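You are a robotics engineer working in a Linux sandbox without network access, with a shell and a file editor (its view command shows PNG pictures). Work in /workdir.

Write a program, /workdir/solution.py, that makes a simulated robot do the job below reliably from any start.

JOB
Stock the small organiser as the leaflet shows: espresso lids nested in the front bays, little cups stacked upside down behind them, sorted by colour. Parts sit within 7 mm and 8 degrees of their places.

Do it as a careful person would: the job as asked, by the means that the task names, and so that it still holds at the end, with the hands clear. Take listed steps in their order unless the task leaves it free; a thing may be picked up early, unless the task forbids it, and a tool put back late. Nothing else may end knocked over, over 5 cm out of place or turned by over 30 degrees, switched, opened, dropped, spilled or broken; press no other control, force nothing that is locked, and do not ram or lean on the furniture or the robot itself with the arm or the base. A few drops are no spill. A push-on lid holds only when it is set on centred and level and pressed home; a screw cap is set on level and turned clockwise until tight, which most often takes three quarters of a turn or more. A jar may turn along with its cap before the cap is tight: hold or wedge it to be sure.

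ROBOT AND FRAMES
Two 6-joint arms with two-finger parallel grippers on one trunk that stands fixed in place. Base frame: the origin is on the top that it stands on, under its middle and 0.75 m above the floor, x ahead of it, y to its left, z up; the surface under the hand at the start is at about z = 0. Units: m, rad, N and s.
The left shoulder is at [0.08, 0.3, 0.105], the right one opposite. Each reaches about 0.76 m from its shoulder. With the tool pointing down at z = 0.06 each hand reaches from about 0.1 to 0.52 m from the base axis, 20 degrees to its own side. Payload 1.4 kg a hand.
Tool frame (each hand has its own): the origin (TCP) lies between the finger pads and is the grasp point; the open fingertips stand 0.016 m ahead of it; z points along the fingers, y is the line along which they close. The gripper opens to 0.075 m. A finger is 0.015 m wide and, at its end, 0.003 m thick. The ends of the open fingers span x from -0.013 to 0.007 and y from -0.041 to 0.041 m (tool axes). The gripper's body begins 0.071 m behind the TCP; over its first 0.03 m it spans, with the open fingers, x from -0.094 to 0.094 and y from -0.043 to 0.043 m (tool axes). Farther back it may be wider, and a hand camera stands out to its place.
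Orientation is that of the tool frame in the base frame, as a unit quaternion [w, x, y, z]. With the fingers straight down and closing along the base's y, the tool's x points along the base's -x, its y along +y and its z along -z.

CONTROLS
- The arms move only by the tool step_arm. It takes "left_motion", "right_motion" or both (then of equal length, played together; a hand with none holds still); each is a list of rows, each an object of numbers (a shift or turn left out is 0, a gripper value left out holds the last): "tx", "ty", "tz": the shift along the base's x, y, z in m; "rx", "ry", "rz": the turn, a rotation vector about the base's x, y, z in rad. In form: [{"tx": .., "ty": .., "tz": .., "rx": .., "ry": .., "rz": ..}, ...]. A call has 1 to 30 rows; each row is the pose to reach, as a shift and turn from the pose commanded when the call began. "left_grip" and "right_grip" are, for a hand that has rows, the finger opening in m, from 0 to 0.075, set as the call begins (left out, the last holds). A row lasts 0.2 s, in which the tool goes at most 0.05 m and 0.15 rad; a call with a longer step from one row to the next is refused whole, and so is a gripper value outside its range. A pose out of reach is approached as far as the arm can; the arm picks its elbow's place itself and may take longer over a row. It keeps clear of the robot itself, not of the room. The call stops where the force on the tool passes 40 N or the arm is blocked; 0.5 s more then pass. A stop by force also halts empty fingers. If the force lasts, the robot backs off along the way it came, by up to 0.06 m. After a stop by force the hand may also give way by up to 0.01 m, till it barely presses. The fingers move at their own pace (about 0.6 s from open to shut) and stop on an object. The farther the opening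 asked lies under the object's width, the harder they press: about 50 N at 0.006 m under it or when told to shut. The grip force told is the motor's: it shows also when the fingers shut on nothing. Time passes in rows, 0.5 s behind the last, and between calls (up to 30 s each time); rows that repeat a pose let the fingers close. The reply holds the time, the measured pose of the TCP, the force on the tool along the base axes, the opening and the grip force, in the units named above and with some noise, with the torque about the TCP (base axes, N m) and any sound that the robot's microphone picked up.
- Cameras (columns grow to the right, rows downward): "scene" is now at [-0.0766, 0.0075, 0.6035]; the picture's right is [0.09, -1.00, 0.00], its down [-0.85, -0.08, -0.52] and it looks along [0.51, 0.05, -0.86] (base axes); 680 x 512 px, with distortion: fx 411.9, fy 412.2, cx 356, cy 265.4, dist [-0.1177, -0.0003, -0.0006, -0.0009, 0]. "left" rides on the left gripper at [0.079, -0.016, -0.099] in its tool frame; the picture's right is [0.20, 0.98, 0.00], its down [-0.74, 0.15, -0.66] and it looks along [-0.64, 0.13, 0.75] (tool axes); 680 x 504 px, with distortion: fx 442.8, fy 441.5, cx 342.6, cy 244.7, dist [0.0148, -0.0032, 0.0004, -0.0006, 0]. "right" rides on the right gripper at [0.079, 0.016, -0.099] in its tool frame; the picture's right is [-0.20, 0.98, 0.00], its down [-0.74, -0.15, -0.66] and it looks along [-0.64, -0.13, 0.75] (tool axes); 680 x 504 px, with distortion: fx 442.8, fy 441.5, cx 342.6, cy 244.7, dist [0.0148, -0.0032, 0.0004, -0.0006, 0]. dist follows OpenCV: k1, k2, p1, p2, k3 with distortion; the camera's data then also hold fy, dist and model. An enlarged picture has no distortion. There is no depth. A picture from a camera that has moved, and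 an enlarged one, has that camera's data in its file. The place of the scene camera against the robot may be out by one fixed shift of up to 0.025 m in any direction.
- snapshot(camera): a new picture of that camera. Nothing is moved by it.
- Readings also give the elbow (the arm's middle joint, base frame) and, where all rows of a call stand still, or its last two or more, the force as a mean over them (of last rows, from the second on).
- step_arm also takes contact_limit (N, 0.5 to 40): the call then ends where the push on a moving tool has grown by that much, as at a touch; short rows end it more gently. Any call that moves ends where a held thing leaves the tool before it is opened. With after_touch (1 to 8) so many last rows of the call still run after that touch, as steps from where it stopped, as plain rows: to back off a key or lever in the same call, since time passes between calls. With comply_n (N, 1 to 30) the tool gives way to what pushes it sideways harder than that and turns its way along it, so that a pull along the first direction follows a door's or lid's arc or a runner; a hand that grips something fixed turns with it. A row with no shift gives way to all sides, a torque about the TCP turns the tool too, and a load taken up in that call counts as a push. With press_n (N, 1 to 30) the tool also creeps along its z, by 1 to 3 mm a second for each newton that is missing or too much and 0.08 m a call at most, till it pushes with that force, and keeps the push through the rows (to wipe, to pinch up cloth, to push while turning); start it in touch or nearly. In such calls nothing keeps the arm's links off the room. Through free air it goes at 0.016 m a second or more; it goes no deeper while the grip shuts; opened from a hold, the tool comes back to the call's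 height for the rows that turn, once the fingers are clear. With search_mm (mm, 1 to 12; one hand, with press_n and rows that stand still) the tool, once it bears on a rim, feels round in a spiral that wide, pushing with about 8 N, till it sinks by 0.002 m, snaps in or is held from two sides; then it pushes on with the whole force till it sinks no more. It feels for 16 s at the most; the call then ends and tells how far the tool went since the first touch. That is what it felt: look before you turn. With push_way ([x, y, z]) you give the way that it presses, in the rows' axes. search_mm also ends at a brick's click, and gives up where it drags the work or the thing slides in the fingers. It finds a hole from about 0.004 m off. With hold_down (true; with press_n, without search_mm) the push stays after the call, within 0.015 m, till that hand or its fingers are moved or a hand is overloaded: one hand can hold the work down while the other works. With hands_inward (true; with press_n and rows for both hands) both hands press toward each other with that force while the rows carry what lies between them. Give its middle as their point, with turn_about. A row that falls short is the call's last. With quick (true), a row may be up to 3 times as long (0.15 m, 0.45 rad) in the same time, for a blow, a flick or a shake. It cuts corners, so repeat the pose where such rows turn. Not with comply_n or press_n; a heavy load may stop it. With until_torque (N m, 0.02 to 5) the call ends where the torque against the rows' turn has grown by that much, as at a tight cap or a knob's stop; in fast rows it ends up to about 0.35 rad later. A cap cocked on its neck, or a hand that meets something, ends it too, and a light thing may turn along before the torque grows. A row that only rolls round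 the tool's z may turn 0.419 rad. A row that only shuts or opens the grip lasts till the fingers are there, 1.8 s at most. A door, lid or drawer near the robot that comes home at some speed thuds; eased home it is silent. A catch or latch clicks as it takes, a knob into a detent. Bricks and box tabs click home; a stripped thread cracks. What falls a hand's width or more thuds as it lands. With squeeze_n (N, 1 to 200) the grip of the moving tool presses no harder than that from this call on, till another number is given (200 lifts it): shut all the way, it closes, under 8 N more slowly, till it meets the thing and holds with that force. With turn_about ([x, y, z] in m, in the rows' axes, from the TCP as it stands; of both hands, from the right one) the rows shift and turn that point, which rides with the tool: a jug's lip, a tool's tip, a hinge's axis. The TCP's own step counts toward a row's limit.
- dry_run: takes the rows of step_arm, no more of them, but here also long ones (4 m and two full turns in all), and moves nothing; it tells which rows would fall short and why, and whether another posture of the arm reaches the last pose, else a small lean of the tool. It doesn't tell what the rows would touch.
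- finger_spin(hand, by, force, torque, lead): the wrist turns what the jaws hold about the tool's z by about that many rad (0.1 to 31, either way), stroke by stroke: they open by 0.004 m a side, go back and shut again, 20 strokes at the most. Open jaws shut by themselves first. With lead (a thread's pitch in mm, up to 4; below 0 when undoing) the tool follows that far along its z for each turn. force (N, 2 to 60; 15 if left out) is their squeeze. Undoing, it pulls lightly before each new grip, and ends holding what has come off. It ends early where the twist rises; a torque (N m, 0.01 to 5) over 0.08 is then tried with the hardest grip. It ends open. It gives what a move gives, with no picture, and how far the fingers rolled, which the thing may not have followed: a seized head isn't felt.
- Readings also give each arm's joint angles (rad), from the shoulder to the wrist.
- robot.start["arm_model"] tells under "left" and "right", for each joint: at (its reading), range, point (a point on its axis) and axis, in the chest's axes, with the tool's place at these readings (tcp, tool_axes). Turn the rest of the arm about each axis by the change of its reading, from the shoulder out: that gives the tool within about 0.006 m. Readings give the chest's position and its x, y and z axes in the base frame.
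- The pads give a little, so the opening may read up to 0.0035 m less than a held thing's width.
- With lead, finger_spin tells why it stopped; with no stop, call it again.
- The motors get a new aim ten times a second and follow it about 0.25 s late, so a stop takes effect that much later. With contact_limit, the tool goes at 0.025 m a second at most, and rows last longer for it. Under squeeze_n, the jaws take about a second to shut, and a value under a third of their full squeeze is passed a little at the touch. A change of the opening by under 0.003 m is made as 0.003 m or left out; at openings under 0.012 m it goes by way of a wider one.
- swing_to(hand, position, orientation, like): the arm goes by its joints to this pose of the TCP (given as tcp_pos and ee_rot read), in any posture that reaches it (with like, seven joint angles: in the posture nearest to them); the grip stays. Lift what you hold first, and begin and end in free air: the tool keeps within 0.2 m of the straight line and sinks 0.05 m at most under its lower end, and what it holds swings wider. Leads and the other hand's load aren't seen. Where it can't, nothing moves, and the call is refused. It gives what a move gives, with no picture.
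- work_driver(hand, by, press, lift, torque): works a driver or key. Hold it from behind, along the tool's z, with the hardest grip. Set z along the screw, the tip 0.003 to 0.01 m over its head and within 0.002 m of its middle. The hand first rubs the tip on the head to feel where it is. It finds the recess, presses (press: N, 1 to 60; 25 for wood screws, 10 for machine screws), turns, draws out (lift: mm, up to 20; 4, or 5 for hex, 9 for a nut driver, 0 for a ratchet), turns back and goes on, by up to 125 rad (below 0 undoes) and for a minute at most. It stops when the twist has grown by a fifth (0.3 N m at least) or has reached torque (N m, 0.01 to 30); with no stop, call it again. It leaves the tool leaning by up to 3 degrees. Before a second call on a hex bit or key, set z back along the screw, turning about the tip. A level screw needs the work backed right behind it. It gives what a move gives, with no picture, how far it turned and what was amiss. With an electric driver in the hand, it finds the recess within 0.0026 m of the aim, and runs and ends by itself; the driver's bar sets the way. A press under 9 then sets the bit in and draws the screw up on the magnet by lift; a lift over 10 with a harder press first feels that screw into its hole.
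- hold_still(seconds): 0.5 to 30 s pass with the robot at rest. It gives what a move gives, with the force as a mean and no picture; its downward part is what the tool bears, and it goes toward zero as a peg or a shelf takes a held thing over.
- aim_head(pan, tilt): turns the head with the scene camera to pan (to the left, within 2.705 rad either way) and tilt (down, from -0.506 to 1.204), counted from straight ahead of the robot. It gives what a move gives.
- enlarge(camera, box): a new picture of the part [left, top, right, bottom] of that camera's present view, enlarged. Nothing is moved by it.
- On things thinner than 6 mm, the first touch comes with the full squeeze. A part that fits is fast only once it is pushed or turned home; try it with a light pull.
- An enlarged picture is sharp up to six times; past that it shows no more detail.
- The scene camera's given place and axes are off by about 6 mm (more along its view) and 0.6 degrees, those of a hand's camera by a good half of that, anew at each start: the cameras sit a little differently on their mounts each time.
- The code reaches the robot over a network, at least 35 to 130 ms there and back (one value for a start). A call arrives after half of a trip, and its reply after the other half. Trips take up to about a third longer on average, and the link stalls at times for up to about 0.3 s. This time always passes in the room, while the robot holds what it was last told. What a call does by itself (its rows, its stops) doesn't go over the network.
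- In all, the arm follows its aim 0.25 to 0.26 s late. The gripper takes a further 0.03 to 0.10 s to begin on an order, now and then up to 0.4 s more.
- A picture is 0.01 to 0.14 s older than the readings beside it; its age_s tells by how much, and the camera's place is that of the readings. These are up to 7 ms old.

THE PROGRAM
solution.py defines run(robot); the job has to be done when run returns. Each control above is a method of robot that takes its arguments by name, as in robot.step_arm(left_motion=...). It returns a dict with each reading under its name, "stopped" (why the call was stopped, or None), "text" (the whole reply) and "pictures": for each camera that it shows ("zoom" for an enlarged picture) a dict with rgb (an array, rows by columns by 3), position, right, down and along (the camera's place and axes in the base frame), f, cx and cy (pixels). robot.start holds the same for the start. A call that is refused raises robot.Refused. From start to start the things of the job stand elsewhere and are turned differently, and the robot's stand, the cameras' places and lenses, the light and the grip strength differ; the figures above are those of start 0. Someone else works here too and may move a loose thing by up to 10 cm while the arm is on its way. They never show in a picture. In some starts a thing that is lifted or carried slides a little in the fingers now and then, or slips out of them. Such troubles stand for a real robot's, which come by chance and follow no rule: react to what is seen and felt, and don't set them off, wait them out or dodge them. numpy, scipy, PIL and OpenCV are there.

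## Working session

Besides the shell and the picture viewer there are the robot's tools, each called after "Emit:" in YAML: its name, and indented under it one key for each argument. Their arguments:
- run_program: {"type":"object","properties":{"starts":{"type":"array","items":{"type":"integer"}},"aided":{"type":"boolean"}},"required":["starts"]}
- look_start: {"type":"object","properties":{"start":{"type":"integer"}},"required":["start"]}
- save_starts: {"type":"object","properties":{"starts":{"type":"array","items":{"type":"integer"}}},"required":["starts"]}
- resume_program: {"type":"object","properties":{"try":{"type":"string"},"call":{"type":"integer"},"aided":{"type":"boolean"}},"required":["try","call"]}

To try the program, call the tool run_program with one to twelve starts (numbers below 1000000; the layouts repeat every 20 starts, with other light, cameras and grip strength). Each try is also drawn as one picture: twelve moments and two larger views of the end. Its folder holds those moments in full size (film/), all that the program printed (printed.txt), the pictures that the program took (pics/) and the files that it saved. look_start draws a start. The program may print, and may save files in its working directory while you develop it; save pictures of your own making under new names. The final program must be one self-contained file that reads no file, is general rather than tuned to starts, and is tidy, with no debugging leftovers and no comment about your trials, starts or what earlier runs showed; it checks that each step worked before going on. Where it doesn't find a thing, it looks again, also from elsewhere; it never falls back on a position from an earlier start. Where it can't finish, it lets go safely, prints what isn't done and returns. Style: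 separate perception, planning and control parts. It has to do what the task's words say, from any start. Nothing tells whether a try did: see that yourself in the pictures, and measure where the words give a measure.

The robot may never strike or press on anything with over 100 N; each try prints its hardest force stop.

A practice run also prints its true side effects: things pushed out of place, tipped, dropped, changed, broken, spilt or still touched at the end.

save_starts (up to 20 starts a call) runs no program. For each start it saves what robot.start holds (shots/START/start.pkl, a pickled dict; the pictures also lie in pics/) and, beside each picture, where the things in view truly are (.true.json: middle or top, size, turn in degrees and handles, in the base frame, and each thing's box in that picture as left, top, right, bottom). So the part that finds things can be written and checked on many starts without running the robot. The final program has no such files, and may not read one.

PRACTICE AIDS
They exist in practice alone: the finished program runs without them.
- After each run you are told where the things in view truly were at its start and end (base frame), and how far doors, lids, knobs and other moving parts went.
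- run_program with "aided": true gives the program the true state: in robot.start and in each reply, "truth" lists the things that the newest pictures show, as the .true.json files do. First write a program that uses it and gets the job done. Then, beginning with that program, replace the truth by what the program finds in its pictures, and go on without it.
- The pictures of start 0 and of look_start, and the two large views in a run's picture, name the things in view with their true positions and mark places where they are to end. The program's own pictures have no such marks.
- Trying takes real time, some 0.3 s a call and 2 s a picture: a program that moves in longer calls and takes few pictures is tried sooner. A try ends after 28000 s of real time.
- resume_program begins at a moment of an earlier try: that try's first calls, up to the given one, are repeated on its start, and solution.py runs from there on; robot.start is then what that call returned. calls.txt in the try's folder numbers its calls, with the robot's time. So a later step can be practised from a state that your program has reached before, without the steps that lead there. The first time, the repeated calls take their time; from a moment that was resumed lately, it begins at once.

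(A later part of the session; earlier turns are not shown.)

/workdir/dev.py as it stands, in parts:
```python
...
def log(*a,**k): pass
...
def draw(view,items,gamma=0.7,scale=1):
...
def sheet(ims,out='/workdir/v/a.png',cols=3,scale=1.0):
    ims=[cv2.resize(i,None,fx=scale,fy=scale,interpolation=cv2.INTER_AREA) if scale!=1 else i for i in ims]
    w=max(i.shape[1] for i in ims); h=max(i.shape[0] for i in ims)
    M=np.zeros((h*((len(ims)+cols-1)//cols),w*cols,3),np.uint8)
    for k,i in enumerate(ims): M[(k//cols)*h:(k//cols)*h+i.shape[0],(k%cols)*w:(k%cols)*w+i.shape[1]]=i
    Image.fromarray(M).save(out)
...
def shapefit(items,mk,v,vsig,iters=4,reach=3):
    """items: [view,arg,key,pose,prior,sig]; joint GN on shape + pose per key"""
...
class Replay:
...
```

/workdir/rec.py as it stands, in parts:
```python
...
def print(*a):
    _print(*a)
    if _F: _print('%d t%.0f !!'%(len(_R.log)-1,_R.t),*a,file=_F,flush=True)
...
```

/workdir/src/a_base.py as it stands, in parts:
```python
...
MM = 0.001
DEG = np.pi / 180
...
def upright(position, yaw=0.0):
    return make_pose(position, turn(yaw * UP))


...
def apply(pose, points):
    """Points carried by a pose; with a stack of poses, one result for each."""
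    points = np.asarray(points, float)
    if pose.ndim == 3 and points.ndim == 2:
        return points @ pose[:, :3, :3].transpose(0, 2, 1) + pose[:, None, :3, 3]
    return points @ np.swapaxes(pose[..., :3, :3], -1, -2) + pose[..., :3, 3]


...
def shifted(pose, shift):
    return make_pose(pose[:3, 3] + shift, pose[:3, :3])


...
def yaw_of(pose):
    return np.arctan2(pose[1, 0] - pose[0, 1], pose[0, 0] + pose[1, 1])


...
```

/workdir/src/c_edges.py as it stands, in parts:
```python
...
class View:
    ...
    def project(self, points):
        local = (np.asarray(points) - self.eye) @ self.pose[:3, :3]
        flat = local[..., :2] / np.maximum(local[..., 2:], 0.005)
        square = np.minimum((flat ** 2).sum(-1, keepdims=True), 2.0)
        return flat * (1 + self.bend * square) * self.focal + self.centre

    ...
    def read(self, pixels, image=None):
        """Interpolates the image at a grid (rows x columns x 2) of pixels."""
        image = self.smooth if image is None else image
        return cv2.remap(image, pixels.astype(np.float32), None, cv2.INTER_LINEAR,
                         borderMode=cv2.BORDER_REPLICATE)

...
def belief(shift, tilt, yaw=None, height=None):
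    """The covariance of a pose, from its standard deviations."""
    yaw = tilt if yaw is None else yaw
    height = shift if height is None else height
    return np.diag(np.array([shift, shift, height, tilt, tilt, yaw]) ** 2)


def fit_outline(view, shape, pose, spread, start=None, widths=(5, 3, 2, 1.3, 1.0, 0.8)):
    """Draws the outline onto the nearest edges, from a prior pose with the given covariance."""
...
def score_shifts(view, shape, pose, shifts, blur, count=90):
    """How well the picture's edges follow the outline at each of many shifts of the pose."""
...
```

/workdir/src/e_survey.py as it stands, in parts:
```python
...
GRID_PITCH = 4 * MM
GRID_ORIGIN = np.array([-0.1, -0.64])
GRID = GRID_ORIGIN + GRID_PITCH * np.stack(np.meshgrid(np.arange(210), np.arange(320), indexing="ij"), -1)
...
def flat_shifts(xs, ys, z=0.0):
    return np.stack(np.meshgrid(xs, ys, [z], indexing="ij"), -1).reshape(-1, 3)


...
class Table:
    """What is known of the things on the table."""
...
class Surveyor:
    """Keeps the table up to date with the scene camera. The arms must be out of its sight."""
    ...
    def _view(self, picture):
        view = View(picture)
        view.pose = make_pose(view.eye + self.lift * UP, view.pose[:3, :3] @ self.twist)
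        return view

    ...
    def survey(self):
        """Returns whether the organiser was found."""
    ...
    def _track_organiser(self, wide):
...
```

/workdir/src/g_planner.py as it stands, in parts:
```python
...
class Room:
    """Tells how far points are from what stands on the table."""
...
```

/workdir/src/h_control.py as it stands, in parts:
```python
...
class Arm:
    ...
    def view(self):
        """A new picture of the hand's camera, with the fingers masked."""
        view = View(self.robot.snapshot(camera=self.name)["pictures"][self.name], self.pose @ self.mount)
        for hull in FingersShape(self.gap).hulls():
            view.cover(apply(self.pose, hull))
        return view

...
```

```bash
cd /workdir; sed -n 80,175p runs/007_start11/printed.txt | cut -c1-150; grep -n -B12 -A8 'z 47' runs/010_start9/dev.txt | head -60
```

```text
  look 0.9192068652047147 1.0 [-0.3  1.4  0.1 -0.2  0.6  0. ] black
97 down pos [ 239.7 -186.7   25.6] err [ 1.4 -0.8  9.5  0.2 -0.3  0.1] F [-1.0, 0.4, 0.9] gap 74.9 0.1 None t 91.1
98 down pos [ 238.4 -185.1   17.1] err [ 0.1  0.7  0.9  0.   0.  -0.3] F [0.1, 0.2, 2.9] gap 74.9 0.0 None t 92.2
99 press pos [ 238.3 -184.9   17.1] err [-0.   1.   0.9  0.   0.  -0.2] F [0.1, -0.7, 4.6] gap 74.9 0.0 None t 93.0
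101 grip pos [ 237.  -185.9   17.1] err [-1.3 -0.   0.9 -0.4  0.2 -0.3] F [0.8, -0.8, 3.2] gap 64.1 16.8 None t 94.2
103 rise pos [ 236.8 -185.8   17.1] err [-1.5  0.1  1.  -0.4  0.2 -0.2] F [-0.2, -0.5, 0.1] gap 64.1 16.4 None t 95.2
104 rise pos [ 236.6 -185.7   19.9] err [-1.7  0.2  3.8 -0.4  0.2 -0.2] F [0.4, 0.1, -0.3] gap 64.1 16.7 None t 96.1
105 up pos [ 239.3 -184.7   86.9] err [ 0.9  1.2  0.8  0.3 -0.1  0.2] F [-0.4, 0.2, 0.1] gap 64.1 16.5 None t 97.3
  inhand 0.8 0.87 [ 0.2 -0.3 -0.5 -0.1  0.3  0.1]
107 above pos [265.5 -26.2  87.9] err [-1.2 -1.7  1.8 -0.2  0.5 -0.5] F [0.1, -1.2, -1.3] gap 64.1 16.0 None t 99.5
  inhand 0.72 0.88 [ 0.1 -0.1 -1.1  0.5  1.6 -0. ]
  org 0.6846326552500982 0.4641460234680574 [-1.9  1.7  0.7  0.2  0.   0.5]
112 over pos [290.1 -23.6  51.1] err [ 0.4 -0.7 -1.1 -0.2 -0.  -0.1] F [0.5, 0.2, 0.2] gap 64.1 16.6 None t 104.1
  inhand 0.63 0.88 [ 0.3  0.3 -0.2  0.7 -0.3 -0. ]
  org 0.6691787747937189 0.4211212516297262 [ 2.1 -1.1  0.2  0.  -0.  -0.3]
114 in pos [290.8 -23.8  45.1] err [-0.4  0.  22.6  0.1  0.  -0. ] F [0.7, 1.7, 1.0] gap 64.1 16.6 None t 105.4
115 in pos [291.6 -23.3  31.8] err [ 0.4  0.5  9.3  0.3 -0.2 -0.1] F [-0.3, -0.4, 0.8] gap 64.1 16.2 None t 106.7
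116 in pos [291.1 -23.4  29.7] err [-0.1  0.4  7.1  0.2 -0.1 -0.1] F [-0.6, -0.1, -0.1] gap 64.1 16.8 None t 107.5
117 in pos [291.2 -23.2  28.4] err [-0.1  0.6  5.8  0.3 -0.2 -0.1] F [0.0, -0.3, 0.8] gap 64.1 16.0 None t 108.4
118 in pos [291.  -23.4  26.3] err [-0.3  0.4  3.7  0.3 -0.2 -0.1] F [-0.2, 0.1, -0.4] gap 64.1 16.6 None t 109.2
119 in pos [291.  -23.6  24.2] err [-0.2  0.2  1.6  0.2 -0.2 -0.1] F [-0.6, -0.5, 0.2] gap 64.1 15.5 None t 110.1
120 in pos [290.1 -22.6  23.7] err [-1.2  1.1  1.1  0.2 -0.2  0.1] F [-2.8, -1.8, 1.3] gap 64.1 16.0 None t 110.9
121 in pos [290.8 -23.4  23.4] err [-0.4  0.4  0.8  0.3 -0.2 -0.1] F [-1.0, 0.3, 3.4] gap 64.1 16.4 None t 111.8
122 in pos [290.9 -23.5  23.4] err [-0.3  0.3  0.8  0.3 -0.2 -0.1] F [0.0, 0.6, 5.2] gap 64.1 16.0 None t 112.6
  inhand 0.46 0.9 [ 5.  -1.2 -2.2 -1.4 -0.8 -0. ]
   TRUTH held small organiser [0.332, 0.025, 0.033] -90.0 0 [0.0, 0.066]
   TRUTH held little paper cup [0.371, -0.024, 0.071] 26.0 0 [0.04, 0.102]
   TRUTH held espresso lid [0.292, -0.025, 0.014] -8.0 1 [0.006, 0.022]
125 open pos [291.6 -23.1  23.5] err [ 0.4  0.6  1.   0.1 -0.4  0.1] F [-0.3, -0.5, 4.3] gap 69.8 0.0 None t 114.0
   TRUTH open small organiser [0.332, 0.025, 0.033] -90.0 0 [0.0, 0.066]
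   TRUTH open little paper cup [0.371, -0.024, 0.071] 26.0 0 [0.04, 0.102]
   TRUTH open espresso lid [0.292, -0.025, 0.014] -8.0 0 [0.006, 0.021]
127 out pos [290.7 -24.4  62.3] err [-0.5 -0.6 39.8 -0.5  0.2  0.1] F [-0.9, -0.6, -1.2] gap 70.1 0.0 None t 115.7
   TRUTH left small organiser [0.332, 0.025, 0.033] -90.0 0 [0.0, 0.066]
   TRUTH left little paper cup [0.371, -0.024, 0.059] -104.0 0 [0.028, 0.09]
   TRUTH left little paper cup [0.371, -0.024, 0.071] 26.0 0 [0.04, 0.102]
   TRUTH left espresso lid [0.292, -0.025, 0.014] -8.0 0 [0.006, 0.021]
  look 0.8588823585197872 1.0 [ 0.3  0.6 -1.   0.3  1.1 -0. ] black
135 hover pos [ 328.5 -230.6   39.7] err [-2.2 -0.6 -1.3  0.4  0.6  0.1] F [-2.0, -0.8, -1.1] gap 74.9 0.1 None t 122.7
138 hover pos [ 332.9 -229.9   42.1] err [ 2.3  0.1  1.  -0.  -0.5  0.1] F [0.6, 0.6, -0.5] gap 74.9 0.1 None t 125.3
  look 0.9200509030246176 1.0 [ 0.5 -0.2  0.1  0.1  0.6 -0. ] black
140 down pos [ 328.9 -230.5   22.8] err [-2.3 -0.3  6.7 -0.1  0.2 -0. ] F [0.9, -0.1, 1.1] gap 74.9 0.2 None t 126.7
141 down pos [ 331.5 -229.2   16.8] err [ 0.3  0.9  0.7 -0.1  0.3  0.1] F [-2.6, -1.3, 2.2] gap 74.9 0.1 None t 127.8
142 press pos [ 331.7 -230.    16.9] err [ 0.5  0.2  0.8 -0.1  0.1 -0. ] F [-0.7, -0.7, 2.3] gap 74.9 0.0 None t 128.7
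144 grip pos [ 332.3 -230.6   17. ] err [ 1.1 -0.4  0.9 -0.2 -0.1 -0.2] F [-1.7, -0.1, 2.5] gap 64.3 16.6 None t 129.9
146 rise pos [ 331.1 -230.6   17.2] err [-0.1 -0.4  1.2 -0.2  0.3 -0.2] F [-1.8, -0.2, -1.2] gap 64.3 16.4 None t 130.8
147 rise pos [ 330.4 -230.8   19.9] err [-0.7 -0.6  3.8 -0.3  0.7 -0.2] F [-1.9, -0.1, -0.2] gap 64.3 16.9 None t 131.7
148 up pos [ 332.1 -230.5   85.9] err [ 0.9 -0.3 -0.2  0.2 -0.2  0.1] F [0.2, 0.6, -0.6] gap 64.3 16.7 None t 133.0
  inhand 0.92 0.86 [-0.5 -0.3 -0.   0.5  0.4 -0. ]
150 above pos [267.7 -23.5  88.3] err [ 0.1  0.7  2.2  0.5 -0.3  0.3] F [1.2, 2.1, 0.2] gap 64.3 16.7 None t 135.4
  inhand 0.74 0.87 [ 0.2  0.  -1.2  0.3  1.5  0. ]
  org 0.6864066744201605 0.4654498044328553 [-0.9  0.7  0.9  0.1  0.   0.4]
153 over pos [291.7 -23.5  56.7] err [ 0.3  0.2 -0.4 -0.2 -0.1 -0.2] F [0.0, 1.3, 0.8] gap 64.3 16.6 None t 138.2
  inhand 0.61 0.87 [ 0.1  0.1 -0.   0.1 -0.1 -0. ]
  org 0.6511192477995011 0.4198174706649283 [ 1.3 -0.7 -0.4  0.1 -0.2 -0.1]
155 in pos [293.4 -25.3  46.3] err [ 0.8 -1.  19.5  0.  -0.3 -0. ] F [0.5, 1.0, 0.8] gap 64.3 17.1 None t 139.8
156 in pos [292.9 -23.8  35. ] err [ 0.2  0.5  8.2  0.  -0.3 -0. ] F [-1.7, -1.4, 0.0] gap 64.3 17.1 None t 141.1
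157 in pos [293.3 -23.4  34.2] err [ 0.6  0.9  7.5  0.1 -0.4 -0. ] F [0.4, -0.2, -0.1] gap 64.3 16.4 None t 141.9
158 in pos [292.5 -24.6  29.5] err [-0.2 -0.3  2.8 -0.3 -0.   0. ] F [0.0, -1.1, -0.3] gap 64.3 17.5 None t 142.7
159 in pos [292.4 -23.5  29. ] err [-0.3  0.9  2.2 -0.2 -0.1  0.2] F [1.3, 1.1, 0.2] gap 64.3 16.5 None t 143.6
160 in pos [293.1 -23.8  28.7] err [ 0.4  0.5  2.  -0.2 -0.3  0.1] F [0.5, 0.1, 0.8] gap 64.3 16.4 None t 144.4
161 in pos [293.5 -24.   28.6] err [ 0.8  0.3  1.9 -0.2 -0.3  0.1] F [0.3, 0.3, 3.7] gap 64.3 16.9 None t 145.3
162 in pos [293.1 -23.7  28.5] err [ 0.4  0.6  1.7 -0.1 -0.3  0.1] F [-0.4, -1.3, 4.2] gap 64.3 16.6 None t 146.2
163 in pos [293.2 -23.1  27.6] err [ 0.5  1.3  0.9 -0.1 -0.3  0.2] F [-0.6, -0.8, 4.0] gap 64.3 17.1 None t 147.1
  inhand 0.44 0.87 [ 2.8 -1.1 -0.9  0.4 -0.6  0. ]
   TRUTH held small organiser [0.332, 0.025, 0.033] -90.0 0 [0.0, 0.066]
   TRUTH held little paper cup [0.371, -0.024, 0.059] -104.0 0 [0.028, 0.09]
   TRUTH held little paper cup [0.371, -0.024, 0.071] 26.0 0 [0.04, 0.102]
   TRUTH held espresso lid [0.294, -0.025, 0.014] -8.0 0 [0.006, 0.021]
   TRUTH held espresso lid [0.294, -0.025, 0.019] 13.0 0 [0.011, 0.027]
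166 open pos [293.5 -24.1  24.5] err [ 0.8  0.2 -2.2  0.2 -0.3  0.1] F [-0.1, -0.8, 0.6] gap 69.4 0.0 None t 148.5
   TRUTH open small organiser [0.332, 0.025, 0.033] -90.0 0 [0.0, 0.066]
   TRUTH open little paper cup [0.371, -0.024, 0.059] -104.0 0 [0.028, 0.09]
   TRUTH open little paper cup [0.371, -0.024, 0.071] 26.0 0 [0.04, 0.102]
   TRUTH open espresso lid [0.294, -0.025, 0.014] -10.0 0 [0.006, 0.021]
   TRUTH open espresso lid [0.294, -0.028, 0.021] 9.0 8 [0.008, 0.033]
168 out pos [292.7 -24.4  65.2] err [ 0.1 -0.1 38.5 -0.6  0.3  0.1] F [0.3, -0.7, -0.1] gap 69.4 0.1 None t 150.2
   TRUTH left small organiser [0.332, 0.025, 0.033] -90.0 0 [0.0, 0.066]
   TRUTH left little paper cup [0.371, -0.024, 0.059] -104.0 0 [0.028, 0.09]
   TRUTH left little paper cup [0.371, -0.024, 0.071] 26.0 0 [0.04, 0.102]
   TRUTH left espresso lid [0.294, -0.025, 0.014] -10.0 0 [0.006, 0.021]
   TRUTH left espresso lid [0.294, -0.028, 0.02] 9.0 8 [0.008, 0.033]
  look 0.7545141052583207 1.0 [ 0.8  1.3 -1.9 -0.2 -1.   0. ] white
176 hover pos [ 347.  -139.3   37.3] err [-1.5 -1.4 -2.8  0.1  0.8  0.3] F [0.7, 0.4, 0.5] gap 74.9 0.1 None t 156.5
179 hover pos [ 349.8 -136.5   41.1] err [ 1.2  1.3  1.  -0.  -0.4 -0. ] F [0.6, 0.9, -0.4] gap 74.9 0.0 None t 159.1
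  look 0.5271387765017719 1.0 [-0.7  0.2 -0.4 -0.3 -0.2 -0. ] white
181 down pos [ 349.6 -137.4   27.3] err [ 1.7  0.2 12.6  0.4 -0.8 -0. ] F [0.6, 0.0, 0.3] gap 74.9 0.1 None t 160.7
182 down pos [ 350.4 -135.4   25.3] err [ 2.5  2.2 10.6  0.9 -0.9  0.2] F [-1.9, -1.7, 7.6] gap 74.9 0.0 None t 162.0
183 press pos [ 350.1 -135.    25.1] err [ 2.2  2.6 10.4  1.1 -0.9  0.2] F [-1.7, -2.7, 8.5] gap 74.9 0.0 None t 162.9
185 grip pos [ 349.9 -135.9   21.5] err [ 2.   1.8  6.8  0.6 -0.4  0.2] F [-0.8, -0.4, 7.1] gap 61.9 0.1 None t 164.1
187 rise pos [ 349.9 -136.1   21.7] err [ 2.   1.6  7.   0.6 -0.4  0.2] F [-1.0, -0.1, 5.1] gap 61.9 0.0 None t 165.1
188 rise pos [ 349.8 -136.    22. ] err [ 1.9  1.7  7.3  0.5 -0.4  0.3] F [0.3, -1.3, 1.0] gap 61.9 0.0 None t 166.0
189 up pos [ 343.7 -140.1   78.3] err [-4.2 -2.4 -6.4 -0.9  1.3 -0.2] F [-1.2, -1.9, -1.0] gap 61.9 0.1 None t 167.2
  inhand 0.09 0.86 [ 3.2 -1.1 -0.6 -2.3  0.3 -0. ]
191 above pos [264.4 -22.5  87.3] err [-0.4 -0.4  2.6  0.  -0.4  0.1] F [-1.4, -2.0, -1.2] gap 61.9 0.0 None t 169.5
  inhand 0.26 0.89 [-9.  -4.2 -5.1  0.1  0.1 -0.1]
180-265 t474 locate s0.72 v0.24 [-3.3  2.8  0.9  0.1  0.3 -0.7]
181-269 t477 held s0.60 v0.80 [-0.2 -0.2 -0.  -0.1  0.1  0.5] gap 46.7/1.5 Fz -0.1 mark 3
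182-269 t477 locate s0.71 v0.29 [-2.7  1.5  1.2  0.1  0.2 -0.9]
183-270 t479 down [  0.6  -0.2 -17.6  -0.5  -0.5  -0.5] gap 46.7/1.3 Fz 0.9
184-271 t480 down [-0.1  1.2 -9.1  0.1  0.4  0.3] gap 47.3/4.1 Fz 1.1
185-272 t481 down [-1.5  0.9 -5.5  0.5  0.5  0.1] gap 47.8/6.8 Fz 0.9
186-273 t482 down+ [-0.7  0.8 -3.3  0.6  0.8  0.2] gap 48.0/9.3 Fz 1.4
187-274 t483 open [ 1.2 -1.1  3.8 -0.4 -0.4  0.1] gap 75.0/0.0 Fz 0.0
188-277 t485 locate s0.60 v0.64 [-0.8  1.9  0.7  0.1  0.5 -0.6]
189-277 t485 SEAT s0.80 v1.00 [ 0.8  0.9  4.5  3.3  1.4 -2. ] mark -2
190-280 t492 survey org [325.5 -86.7] -0.0 loose 9 all True 
191-      TRUE cup [0.7 1.5] z 28 yaw 0 tilt 0 
192:      TRUE cup [0.7 0.5] z 47 yaw 180 tilt 0
193-280 t492 MOVE brown cup at (0.477, -0.358) right lean 17 yaw -52 -> 35 BAY cost 0.8
194-282 t500 locate s0.86 v1.00 [-3.2 -4.1 -0.5  0.   0.9  0. ]
195-282 t500 mark mark 1
196-285 t502 locate s0.84 v0.95 [-1.6 -1.4  0.9  0.   0.6  0.1]
197-285 t502 mark mark 0
198-286 t503 down [-1.3  1.6 -8.5  0.1  0.3 -0. ] gap 74.7/0.1 Fz 1.2
199-287 t505 down [-0.3 -1.6  1.2  0.1 -0.1 -0.3] gap 74.7/0.0 Fz 0.2
200-288 t506 !! Trying again, because the right arm stopped: stopped in row 1 (right hand): the held thing left the tool; the commanded pose is now the measured one.
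201-291 t512 survey org [325.5 -86.7] -0.0 loose 9 all True 
202-      TRUE cup [0.7 1.5] z 28 yaw 0 tilt 0 
203:      TRUE cup [0.7 0.5] z 47 yaw 180 tilt 0
204-291 t512 MOVE brown cup at (0.477, -0.358) right lean 24 yaw -71 -> 15 BAY cost 3.0
205-293 t520 locate s0.84 v1.00 [-2.6 -1.4  1.1  0.2  0.4  0. ]
206-293 t520 mark mark -1
207-298 t523 locate s0.86 v0.92 [-2.3 -2.3  1.6  0.1  0.2  0. ]
208-298 t523 mark mark 0
209-299 t525 down [ -0.4  -0.4 -10.6  -0.1   0.6  -0.1] gap 75.0/0.0 Fz 1.2
210-300 t526 down [ 0.2 -0.5  0.  -0.2  0.1  0. ] gap 75.0/0.2 Fz -0.2
211-301 t527 !! Trying again, because the right arm stopped: stopped in row 1 (right hand): the held thing left the tool; the commanded pose is now the measured one.
212-304 t533 survey org [325.5 -86.7] -0.0 loose 9 all True 
213-      TRUE cup [0.7 1.5] z 28 yaw 0 tilt 0 
214:      TRUE cup [0.7 0.5] z 47 yaw 180 tilt 0
215-304 t533 MOVE brown cup at (0.449, 0.073) left lean 31 yaw -31 -> -50 BAY cost 3.8
216-306 t550 locate s0.77 v1.00 [ 1.1  0.6 -1.5  0.7  0.9  0. ]
217-306 t550 mark mark 1
218-311 t554 locate s0.80 v0.78 [-0.4  0.  -0.8  0.6  0.9  0. ]
219-311 t554 mark mark 1
220-312 t555 down [ 0.3 -0.4 -9.6  0.2  0.1  0. ] gap 75.0/0.1 Fz -0.1
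221-313 t556 down [ 0.5  0.5 -2.2  0.2 -0.  -0.3] gap 75.0/0.1 Fz -0.9
222-314 t557 down+ [-0.1  0.4 -1.4  0.1  0.   0.2] gap 75.0/0.1 Fz 0.8
223-315 t558 grip [-0.6 -0.4  0.9  0.  -0.3 -0.1] gap 46.0/4.3 Fz 0.8
224-316 t558 !! Trying again, because the left arm stopped: stopped in row 1 (left hand): the held thing left the tool; the commanded pose is now the measured one.
225-318 t560 held s0.74 v0.80 [ 0.6  0.   1.5  0.   0.7 -1. ] gap 45.7/2.8 Fz -0.3 mark 0
226-341 t582 survey org [325.5 -86.7] -0.0 loose 8 all False 
227-      TRUE cup [0.7 1.5] z 28 yaw 0 tilt 0 
228:      TRUE cup [0.7 0.5] z 47 yaw 180 tilt 0 
229-      TRUE TIPPED {'name': 'little paper cup', 'centre': [0.331, 0.267, 0.081], 'size': [0.062, 0.062, 0.062], 'yaw': -178.0, 'tilt': 180, 'foot_top_z': [0.049, 0.112]}
230-341 t582 MOVE brown cup at (0.449, 0.073) left lean 31 yaw -29 -> -50 BAY cost 2.5
231-344 t595 held? s0.18 v0.74 gap 45.2/0.0 Fz 1.3
232-344 t595 !! Trying again, because the brown cup is not in the hand.
233-368 t620 survey org [325.5 -86.7] -0.0 loose 8 all False 
234-      TRUE cup [0.7 1.5] z 28 yaw 0 tilt 0 
235:      TRUE cup [0.7 0.5] z 47 yaw 180 tilt 0 
236-      TRUE TIPPED {'name': 'little paper cup', 'centre': [0.331, 0.267, 0.081], 'size': [0.062, 0.062, 0.062], 'yaw': -178.0, 'tilt': 180, 'foot_top_z': [0.049, 0.112]}
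237-368 t620 MOVE brown cup at (0.477, -0.358) right lean 17 yaw -7 -> 125 [130. 140.] cost 3.9
238-370 t635 locate s0.87 v1.00 [-2.  -1.2 -1.  -0.2  0.8 -0. ]
239-370 t635 mark mark 1
```

```bash
cd /workdir; cat > t11.py <<'E'
from dev import *
ims=[]
for d in ['010_start9','010_start13','010_start1','008_start12']:
    rec=pickle.load(open('runs/'+d+'/log.pkl','rb'))
    r=Replay.__new__(Replay); r.rec=rec; r.start=rec[0][2]
    r.k=[k for k,e in enumerate(rec) if e[0]=='aim_head'][0]-1
    t=Table(); s=Surveyor(r,t); k0=r.k; s.survey()
    wide=s._view(rec[k0+2][2]['pictures']['scene'])
    ims.append(draw(wide,[],0.6))
    room=Room(t,[])
    H=np.zeros(t.clutter.shape)
    for l in range(1,30): H[room.field[l]<0]=l*0.01
    im=cv2.applyColorMap(np.uint8(np.clip(H/0.2,0,1)*255),cv2.COLORMAP_JET)[...,::-1].copy()
    im=cv2.resize(im[::-1,::-1],None,fx=2,fy=2,interpolation=cv2.INTER_NEAREST)
    def px(p): return (int((GRID.shape[1]-1-(p[1]-GRID_ORIGIN[1])/GRID_PITCH)*2),int((GRID.shape[0]-1-(p[0]-GRID_ORIGIN[0])/GRID_PITCH)*2))
    for p in t.loose: cv2.circle(im,px(p.place),16,(255,255,255),1)
    T=json.load(open(glob.glob('/workdir/shots/%d/**/*scene*.true.json'%(int(d.split('start')[1])%20),recursive=True)[0]))['things']
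    lid=[x for x in T if x['name']=='cup lid' and x['centre'][1]>0.2][0]['centre']
    cv2.rectangle(im,px((lid[0]-0.046,lid[1]-0.047)),px((lid[0]+0.134,lid[1]+0.2)),(255,255,255),1)
    ims.append(im)
sheet(ims,cols=2,scale=0.85)
E
python t11.py
```

```text
(no output)
```

View /workdir/v/a.png

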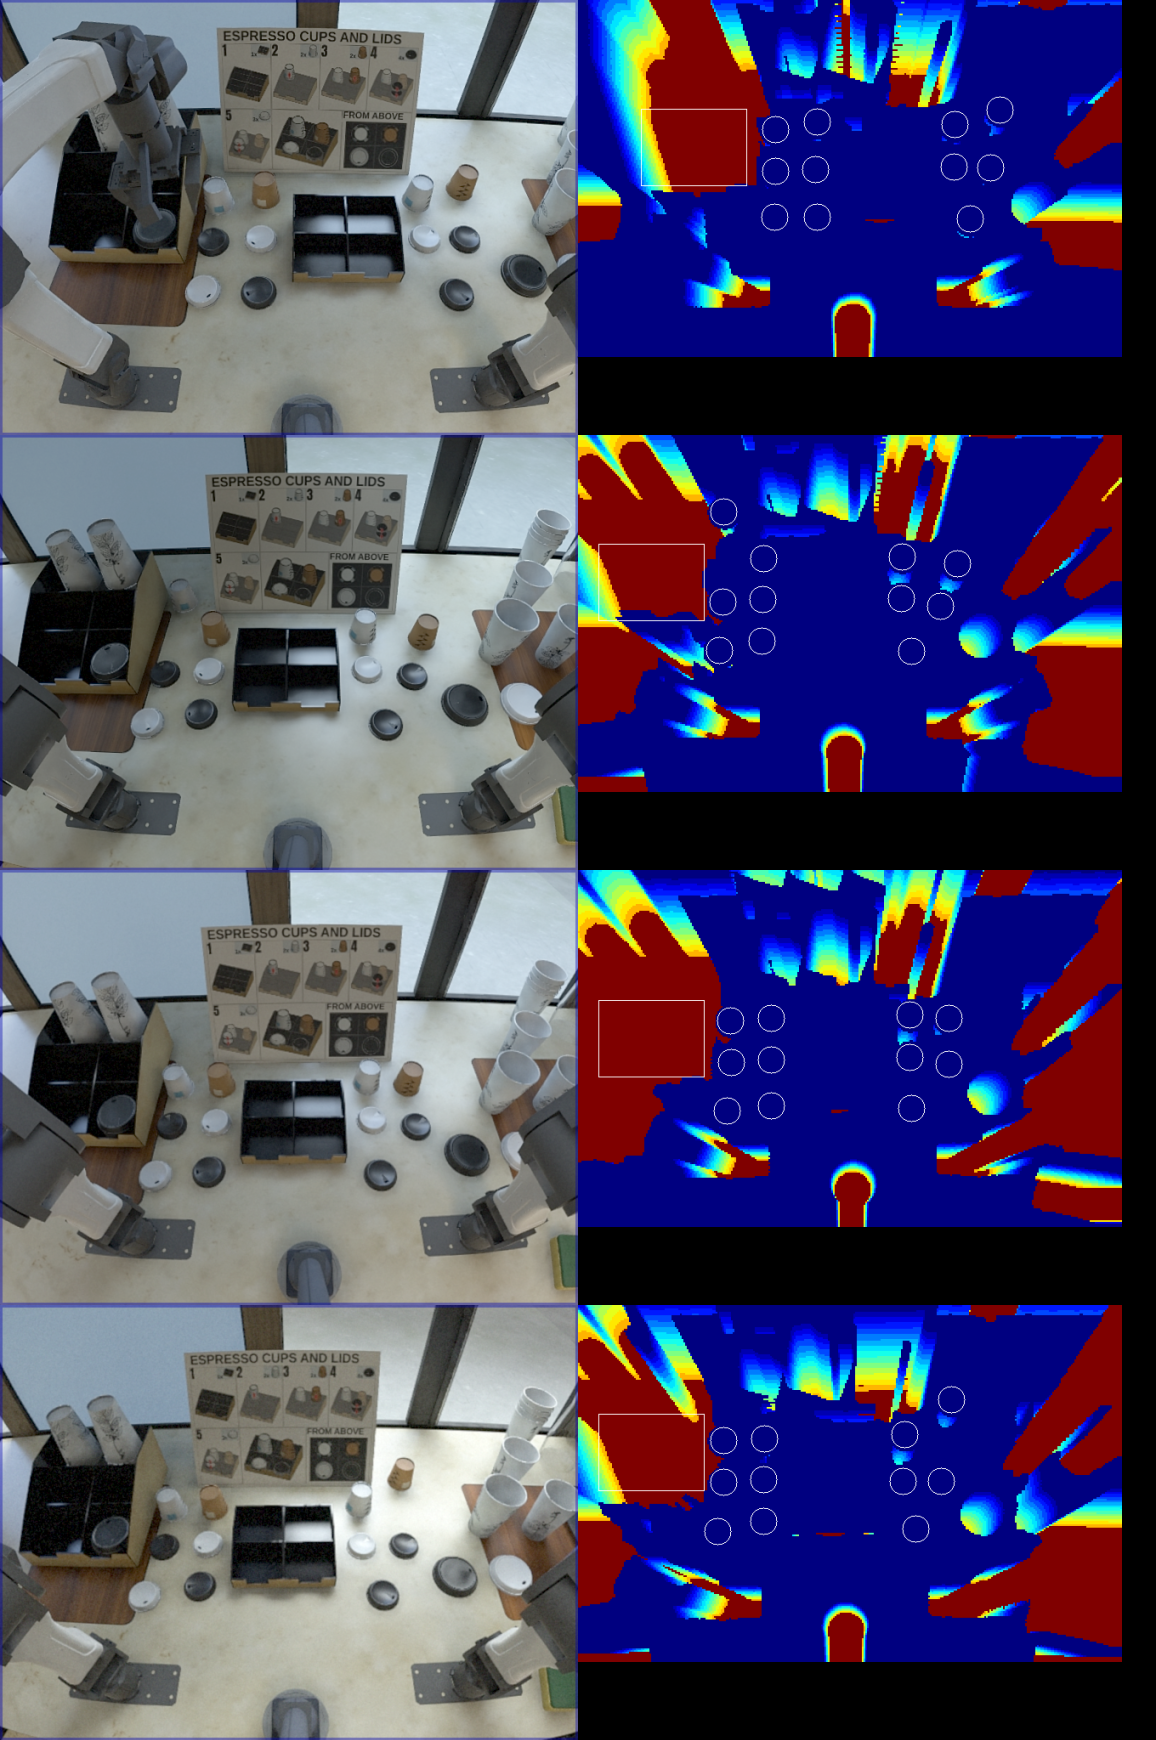

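```bash
cd /workdir; head -12 runs/010_start9/dev.txt; head -14 runs/010_start9/calls.txt | cut -c1-200; python - <<'E'
from dev import *
rec=pickle.load(open('runs/010_start9/log.pkl','rb'))
for k in range(0,8):
    nm,a,r=rec[k]; print(k,nm,list(a),r.get('left_tcp_pos'),r.get('right_tcp_pos'),r.get('stopped'),r.get('time_s'))
    if nm=='step_arm': print(r['text'][:600])
E
```

```text
0 t0 mount s0.79 v1.00 [ 1.2 -1.6  4.7  0.1  0.   0. ]
1 t2 mount s0.85 v1.00 [-5.5 -2.3 -0.4  0.2 -0.  -0.1]
9 t7 survey org [325.5 -86.7] -0.0 loose 11 all True
11 t20 locate s0.78 v0.75 [ 5.1 27.3 -9.7  4.7  3.6 -7.1]
13 t24 locate s0.66 v0.81 [-3.3  2.2 -4.2  0.2  0.2 -0.5]
15 t29 survey org [325.5 -86.7] -0.0 loose 11 all True
16 t29 survey org [325.5 -86.7] -0.0 loose 11 all True
18 t34 locate s0.74 v0.88 [  4.2  -0.5 -11.8  -2.    3.    0.4]
20 t38 locate s0.70 v0.83 [-2.1  1.3  0.8 -0.2  0.7 -0.1]
22 t43 survey org [325.5 -86.7] -0.0 loose 11 all True
23 t43 survey org [325.5 -86.7] -0.0 loose 11 all True
23 t43 MOVE white cup at (0.442, -0.250) right lean 24 yaw 29 -> 55 BAY cost 2.7
1 1.8 s step_arm
2 5.6 s step_arm
3 6.7 s aim_head
4 6.8 s snapshot
5 9.6 s enlarge
6 13.3 s enlarge
7 13.8 s enlarge
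8 14.3 s enlarge
9 14.7 s enlarge
10 19.6 s step_arm
11 19.7 s snapshot
12 23.6 s step_arm
13 23.6 s snapshot
14 29.0 s step_arm
0 start [] [0.3867, 0.221, 0.1492] [0.3955, -0.2964, 0.1261] None 0.0
1 step_arm ['left_motion', 'left_grip'] [0.2852, 0.2198, 0.1742] [0.3955, -0.2961, 0.1261] None 1.8
time_s: 1.8
left_tcp_pos: [0.2852, 0.2198, 0.1742]
left_ee_rot: [-0.008, 0.002, 1.0, -0.002]
left_force: [0.5, -0.4, 1.1]
left_ft_torque: [0.0, -0.02, -0.01]
left_finger_gap: 0.075
left_grip_force: 0.1
left_joint angles: [0.286, 0.061, 0.0, 1.571, 1.524, 1.562, 0.283]
left_elbow: [0.0939, 0.29, 0.3689]
left hand out of reach, approached as far as the arm can: row 4 (row 4: joint 4 at its end (1 is at the shoulder); short by 0.01 m and 0.0 rad)
right_tcp_pos: [0.3955, -0.2961, 0.1261]
right_ee_rot: [-0.019, 0.0, 1.0, 0.003]
right_force: [-0.1, 0.3, -0.3]
right_ft_torque: [0.02, -0.02, 0.02]
rig
2 step_arm ['right_motion', 'right_grip'] [0.2852, 0.2198, 0.1741] [0.1255, -0.4754, 0.1485] None 5.6
time_s: 5.6
left_tcp_pos: [0.2852, 0.2198, 0.1741]
left_ee_rot: [-0.008, 0.002, 1.0, -0.002]
left_force: [0.3, -0.3, 0.1]
left_ft_torque: [0.0, -0.02, -0.03]
left_finger_gap: 0.075
left_grip_force: 0.0
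left_joint angles: [0.286, 0.061, 0.0, 1.571, 1.524, 1.562, 0.283]
left_elbow: [0.0939, 0.29, 0.3689]
right_tcp_pos: [0.1255, -0.4754, 0.1485]
right_ee_rot: [0.071, 0.571, 0.816, -0.048]
right_force: [0.9, -1.1, 0.9]
right_ft_torque: [0.05, 0.0, -0.05]
right_finger_gap: 0.075
right_grip_force: 0.0
right_joint angles: [-1.215, -0.307, 0.0, 1.974, 1.304, 1.571, 0.007]
right_elbow: [0.0391, -0.2441
3 aim_head ['pan', 'tilt'] [0.2852, 0.2198, 0.1741] [0.1251, -0.4755, 0.1485] None 6.7
4 snapshot ['camera'] None None None None
5 enlarge ['camera', 'box'] None None None None
6 enlarge ['camera', 'box'] None None None None
7 enlarge ['camera', 'box'] None None None None
```

```bash
cd /workdir; cat > t11.py <<'E'
from dev import *
def masks(view, organiser):
    level = np.log(cv2.GaussianBlur(view.rgb, (0, 0), 1.5) + 6)
    sample = view.project(apply(organiser, flat_shifts(np.linspace(-0.18, -0.11, 8), np.linspace(-0.1, 0.1, 12))))
    relative = level - np.median(view.read(sample[None], level)[0], 0)
    slope = np.hypot(*np.gradient(level.mean(2)))
    table = (relative.mean(2) > -1.0) & (relative[..., 0] - relative[..., 2] < 0.3) & (slope < 0.035)
    return np.dstack([table*255,np.clip(slope/0.04*255,0,255),np.clip(128+relative.mean(2)*200,0,255)]).astype(np.uint8)
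ims=[]
for d in ['010_start0','010_start13','010_start1','008_start12']:
    rec=pickle.load(open('runs/'+d+'/log.pkl','rb'))
    r=Replay.__new__(Replay); r.rec=rec; r.start=rec[0][2]
    r.k=[k for k,e in enumerate(rec) if e[0]=='aim_head'][0]-1
    t=Table(); s=Surveyor(r,t); k0=r.k; s.survey()
    wide=s._view(rec[k0+2][2]['pictures']['scene'])
    m=masks(wide,t.organiser)
    for im in (draw(wide,[],0.6),np.repeat(m[...,1:2],3,2),np.repeat(m[...,:1],3,2)): ims.append(im[:300,150:600])
sheet(ims,cols=3,scale=1)
E
python t11.py
```

```text
(no output)
```

View /workdir/v/a.png

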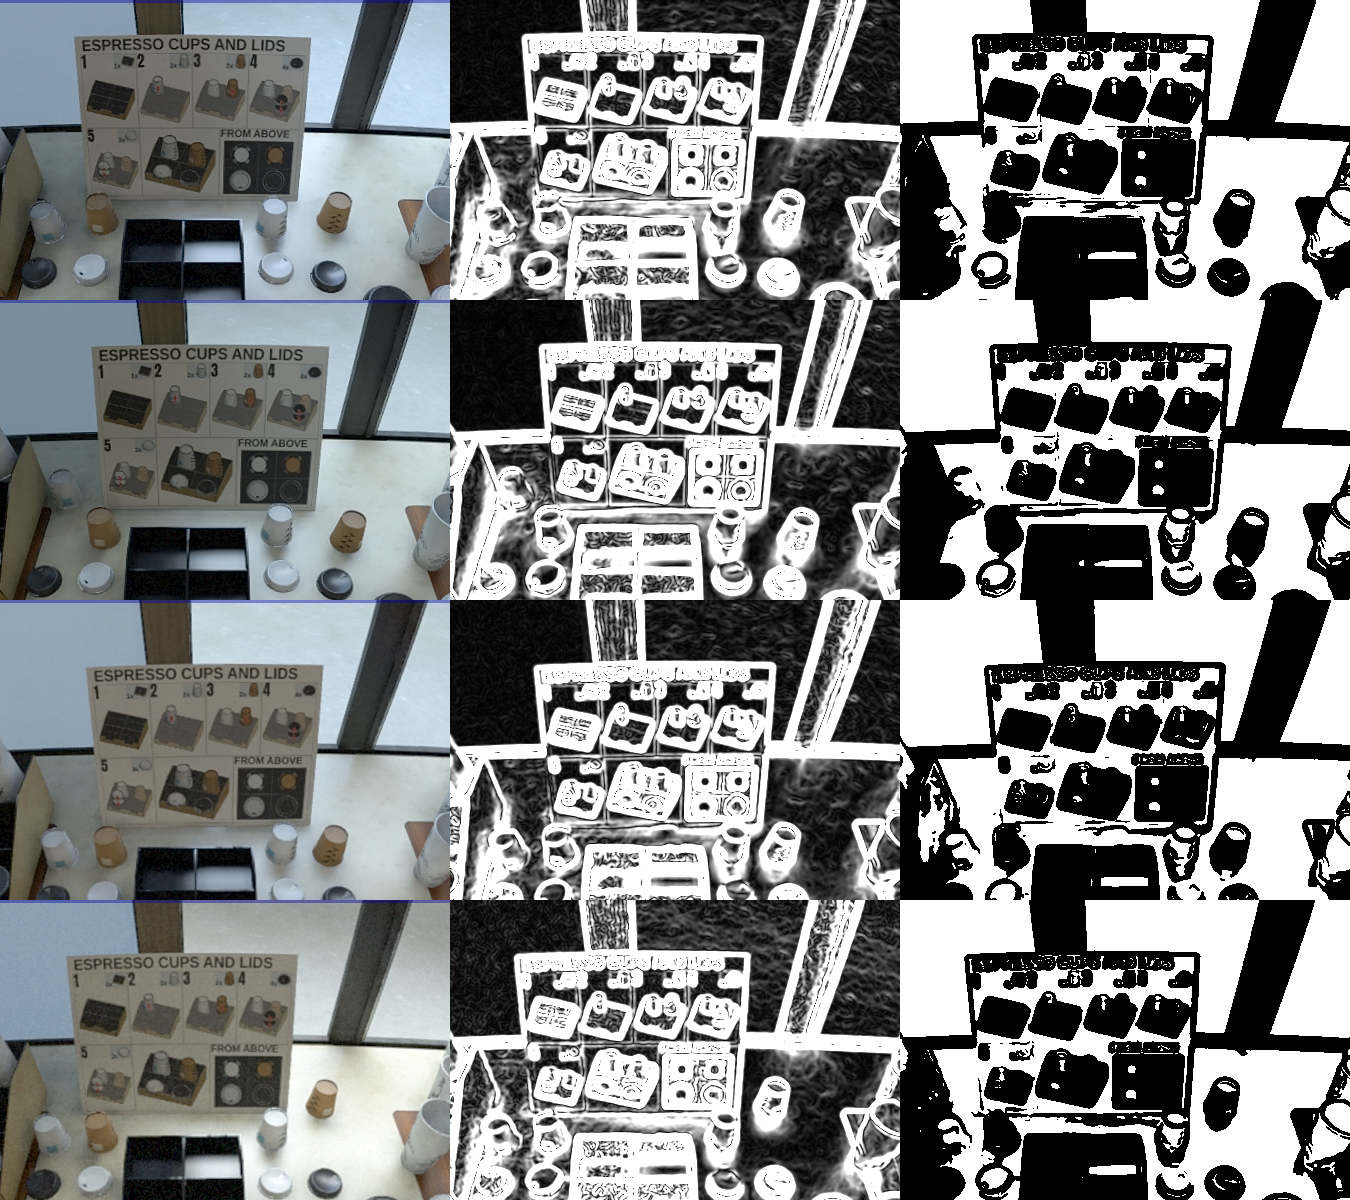

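```bash
cd /workdir; cat > t12.py <<'E'
from dev import *
@dataclass(frozen=True)
class Board:
    v: tuple
    def outline(s,eye):
        w,h,lean,y0,y1,z0,z1=s.v
        P=lambda y,u:(u*MM*np.sin(lean*DEG),y*MM,u*MM*np.cos(lean*DEG))
        lines=[]
        for a,b,c,d in((-w,w,0,h),(y0,y1,z0,z1)):
            c4=[P(a,c),P(b,c),P(b,d),P(a,d),P(a,c)]; lines+=zip(c4,c4[1:])
        pts=[];tan=[]
        for (a,b),n in zip(lines,(50,40,50,40,18,18,18,18)):
            a,b=np.array(a),np.array(b); pts.append(a+np.outer((np.arange(n)+.5)/n,b-a)); tan.append(np.tile((b-a)/np.linalg.norm(b-a),(n,1)))
        return np.vstack(pts),np.vstack(tan)
views=[]
for d in ['010_start0','010_start13','010_start1','008_start12','008_start2','008_start4','008_start6','008_start23']:
    rec=pickle.load(open('runs/'+d+'/log.pkl','rb'))
    r=Replay.__new__(Replay); r.rec=rec; r.start=rec[0][2]
    r.k=[k for k,e in enumerate(rec) if e[0]=='aim_head'][0]-1
    t=Table(); s=Surveyor(r,t); k0=r.k; w=s.wide(s.AIMS[0]); s._track_organiser(w); views.append((w,t.organiser))
w=views[0][0]
def res(p):
    pose=upright((p[0],p[1],0),p[2]); W,H,L=p[3:6]; P=lambda y,u:(u*np.sin(L),y,u*np.cos(L))
    return (w.project(apply(pose,[P(W,H),P(-W,H),P(-W,0),P(-p[6],p[8]),P(-p[7],p[8]),P(-p[7],p[9]),P(-p[6],p[9])]))-[(225,37),(462,38),(447,200),(441,197),(371,197),(372,141),(446,141)]).ravel()
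p=least_squares(res,[0.5,0,0,0.17,0.25,0.2,0.16,0.05,0.01,0.1]).x; print(p*1000,res(p))
v=np.array([p[3]/MM,p[4]/MM,p[5]/DEG,-p[6]/MM,-p[7]/MM,p[8]/MM,p[9]/MM]); B=Board(tuple(v)); items=[]
for k,(w,o) in enumerate(views):
    sh=flat_shifts(np.arange(-0.1,0.1,0.004),np.arange(-0.15,0.15,0.004)); pose=upright((0.52,0,0))
    sc=score_shifts(w,B,pose,sh,2.5); f=fit_outline(w,B,shifted(pose,sh[sc.argmax()]),belief(0.01,0.3*DEG,yaw=3*DEG,height=1*MM))
    print(f.support,f.pose[:3,3],yaw_of(f.pose)/DEG,(f.pose-o)[:2,3]*1000); items.append([w,None,k,f.pose,upright(f.pose[:3,3]*(1,1,0)),(10,10,0.5,0.2,0.2,3)])
v,poses=shapefit(items,lambda v,a:Board(tuple(v)),v,np.full(7,8.0))
sheet([draw(w,[(Board(tuple(v)),poses[k])],0.6)[:300,150:600] for k,(w,o) in enumerate(views)],cols=3)
E
python t12.py
```

```text
[518.21  21.51   0.42 208.56 301.61 473.21 195.44  53.81   5.52 117.21] [ 0.02  0.41 -0.02 -0.42  0.04  0.   -0.1   0.32 -0.08 -0.33  0.09 -0.53  0.08  0.54]
0.6652418636138816 [0.52 0.03 0.  ] -0.4970018171671629 [188.55 -10.46]
0.6664919127760176 [0.51 0.   0.  ] -1.1037003586936855 [179.7 -35.6]
0.6424398816620925 [0.46 0.   0.  ] 0.6509768426599064 [183.46 -17.02]
0.6594618501546966 [0.49 0.04 0.  ] 0.7500248847283385 [189.47   6.3 ]
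0.702803831975826 [ 0.52 -0.12  0.  ] 2.32754708857516 [190.   -42.88]
0.6315443928283432 [ 0.54 -0.14  0.  ] -0.7407850103013172 [175.58 -56.21]
0.6272740572372753 [ 0.48 -0.01  0.  ] 0.40484996331240575 [187.25  42.34]
0.6482679331545254 [ 0.54 -0.    0.  ] 1.714807156751055 [190.6  -32.42]
[ 211.17  304.77   29.8  -193.58  -52.94    4.05  119.25] +- [0.34 0.3  0.38 0.42 0.49 0.68 0.43] res 0.13086949288845062 1857
```

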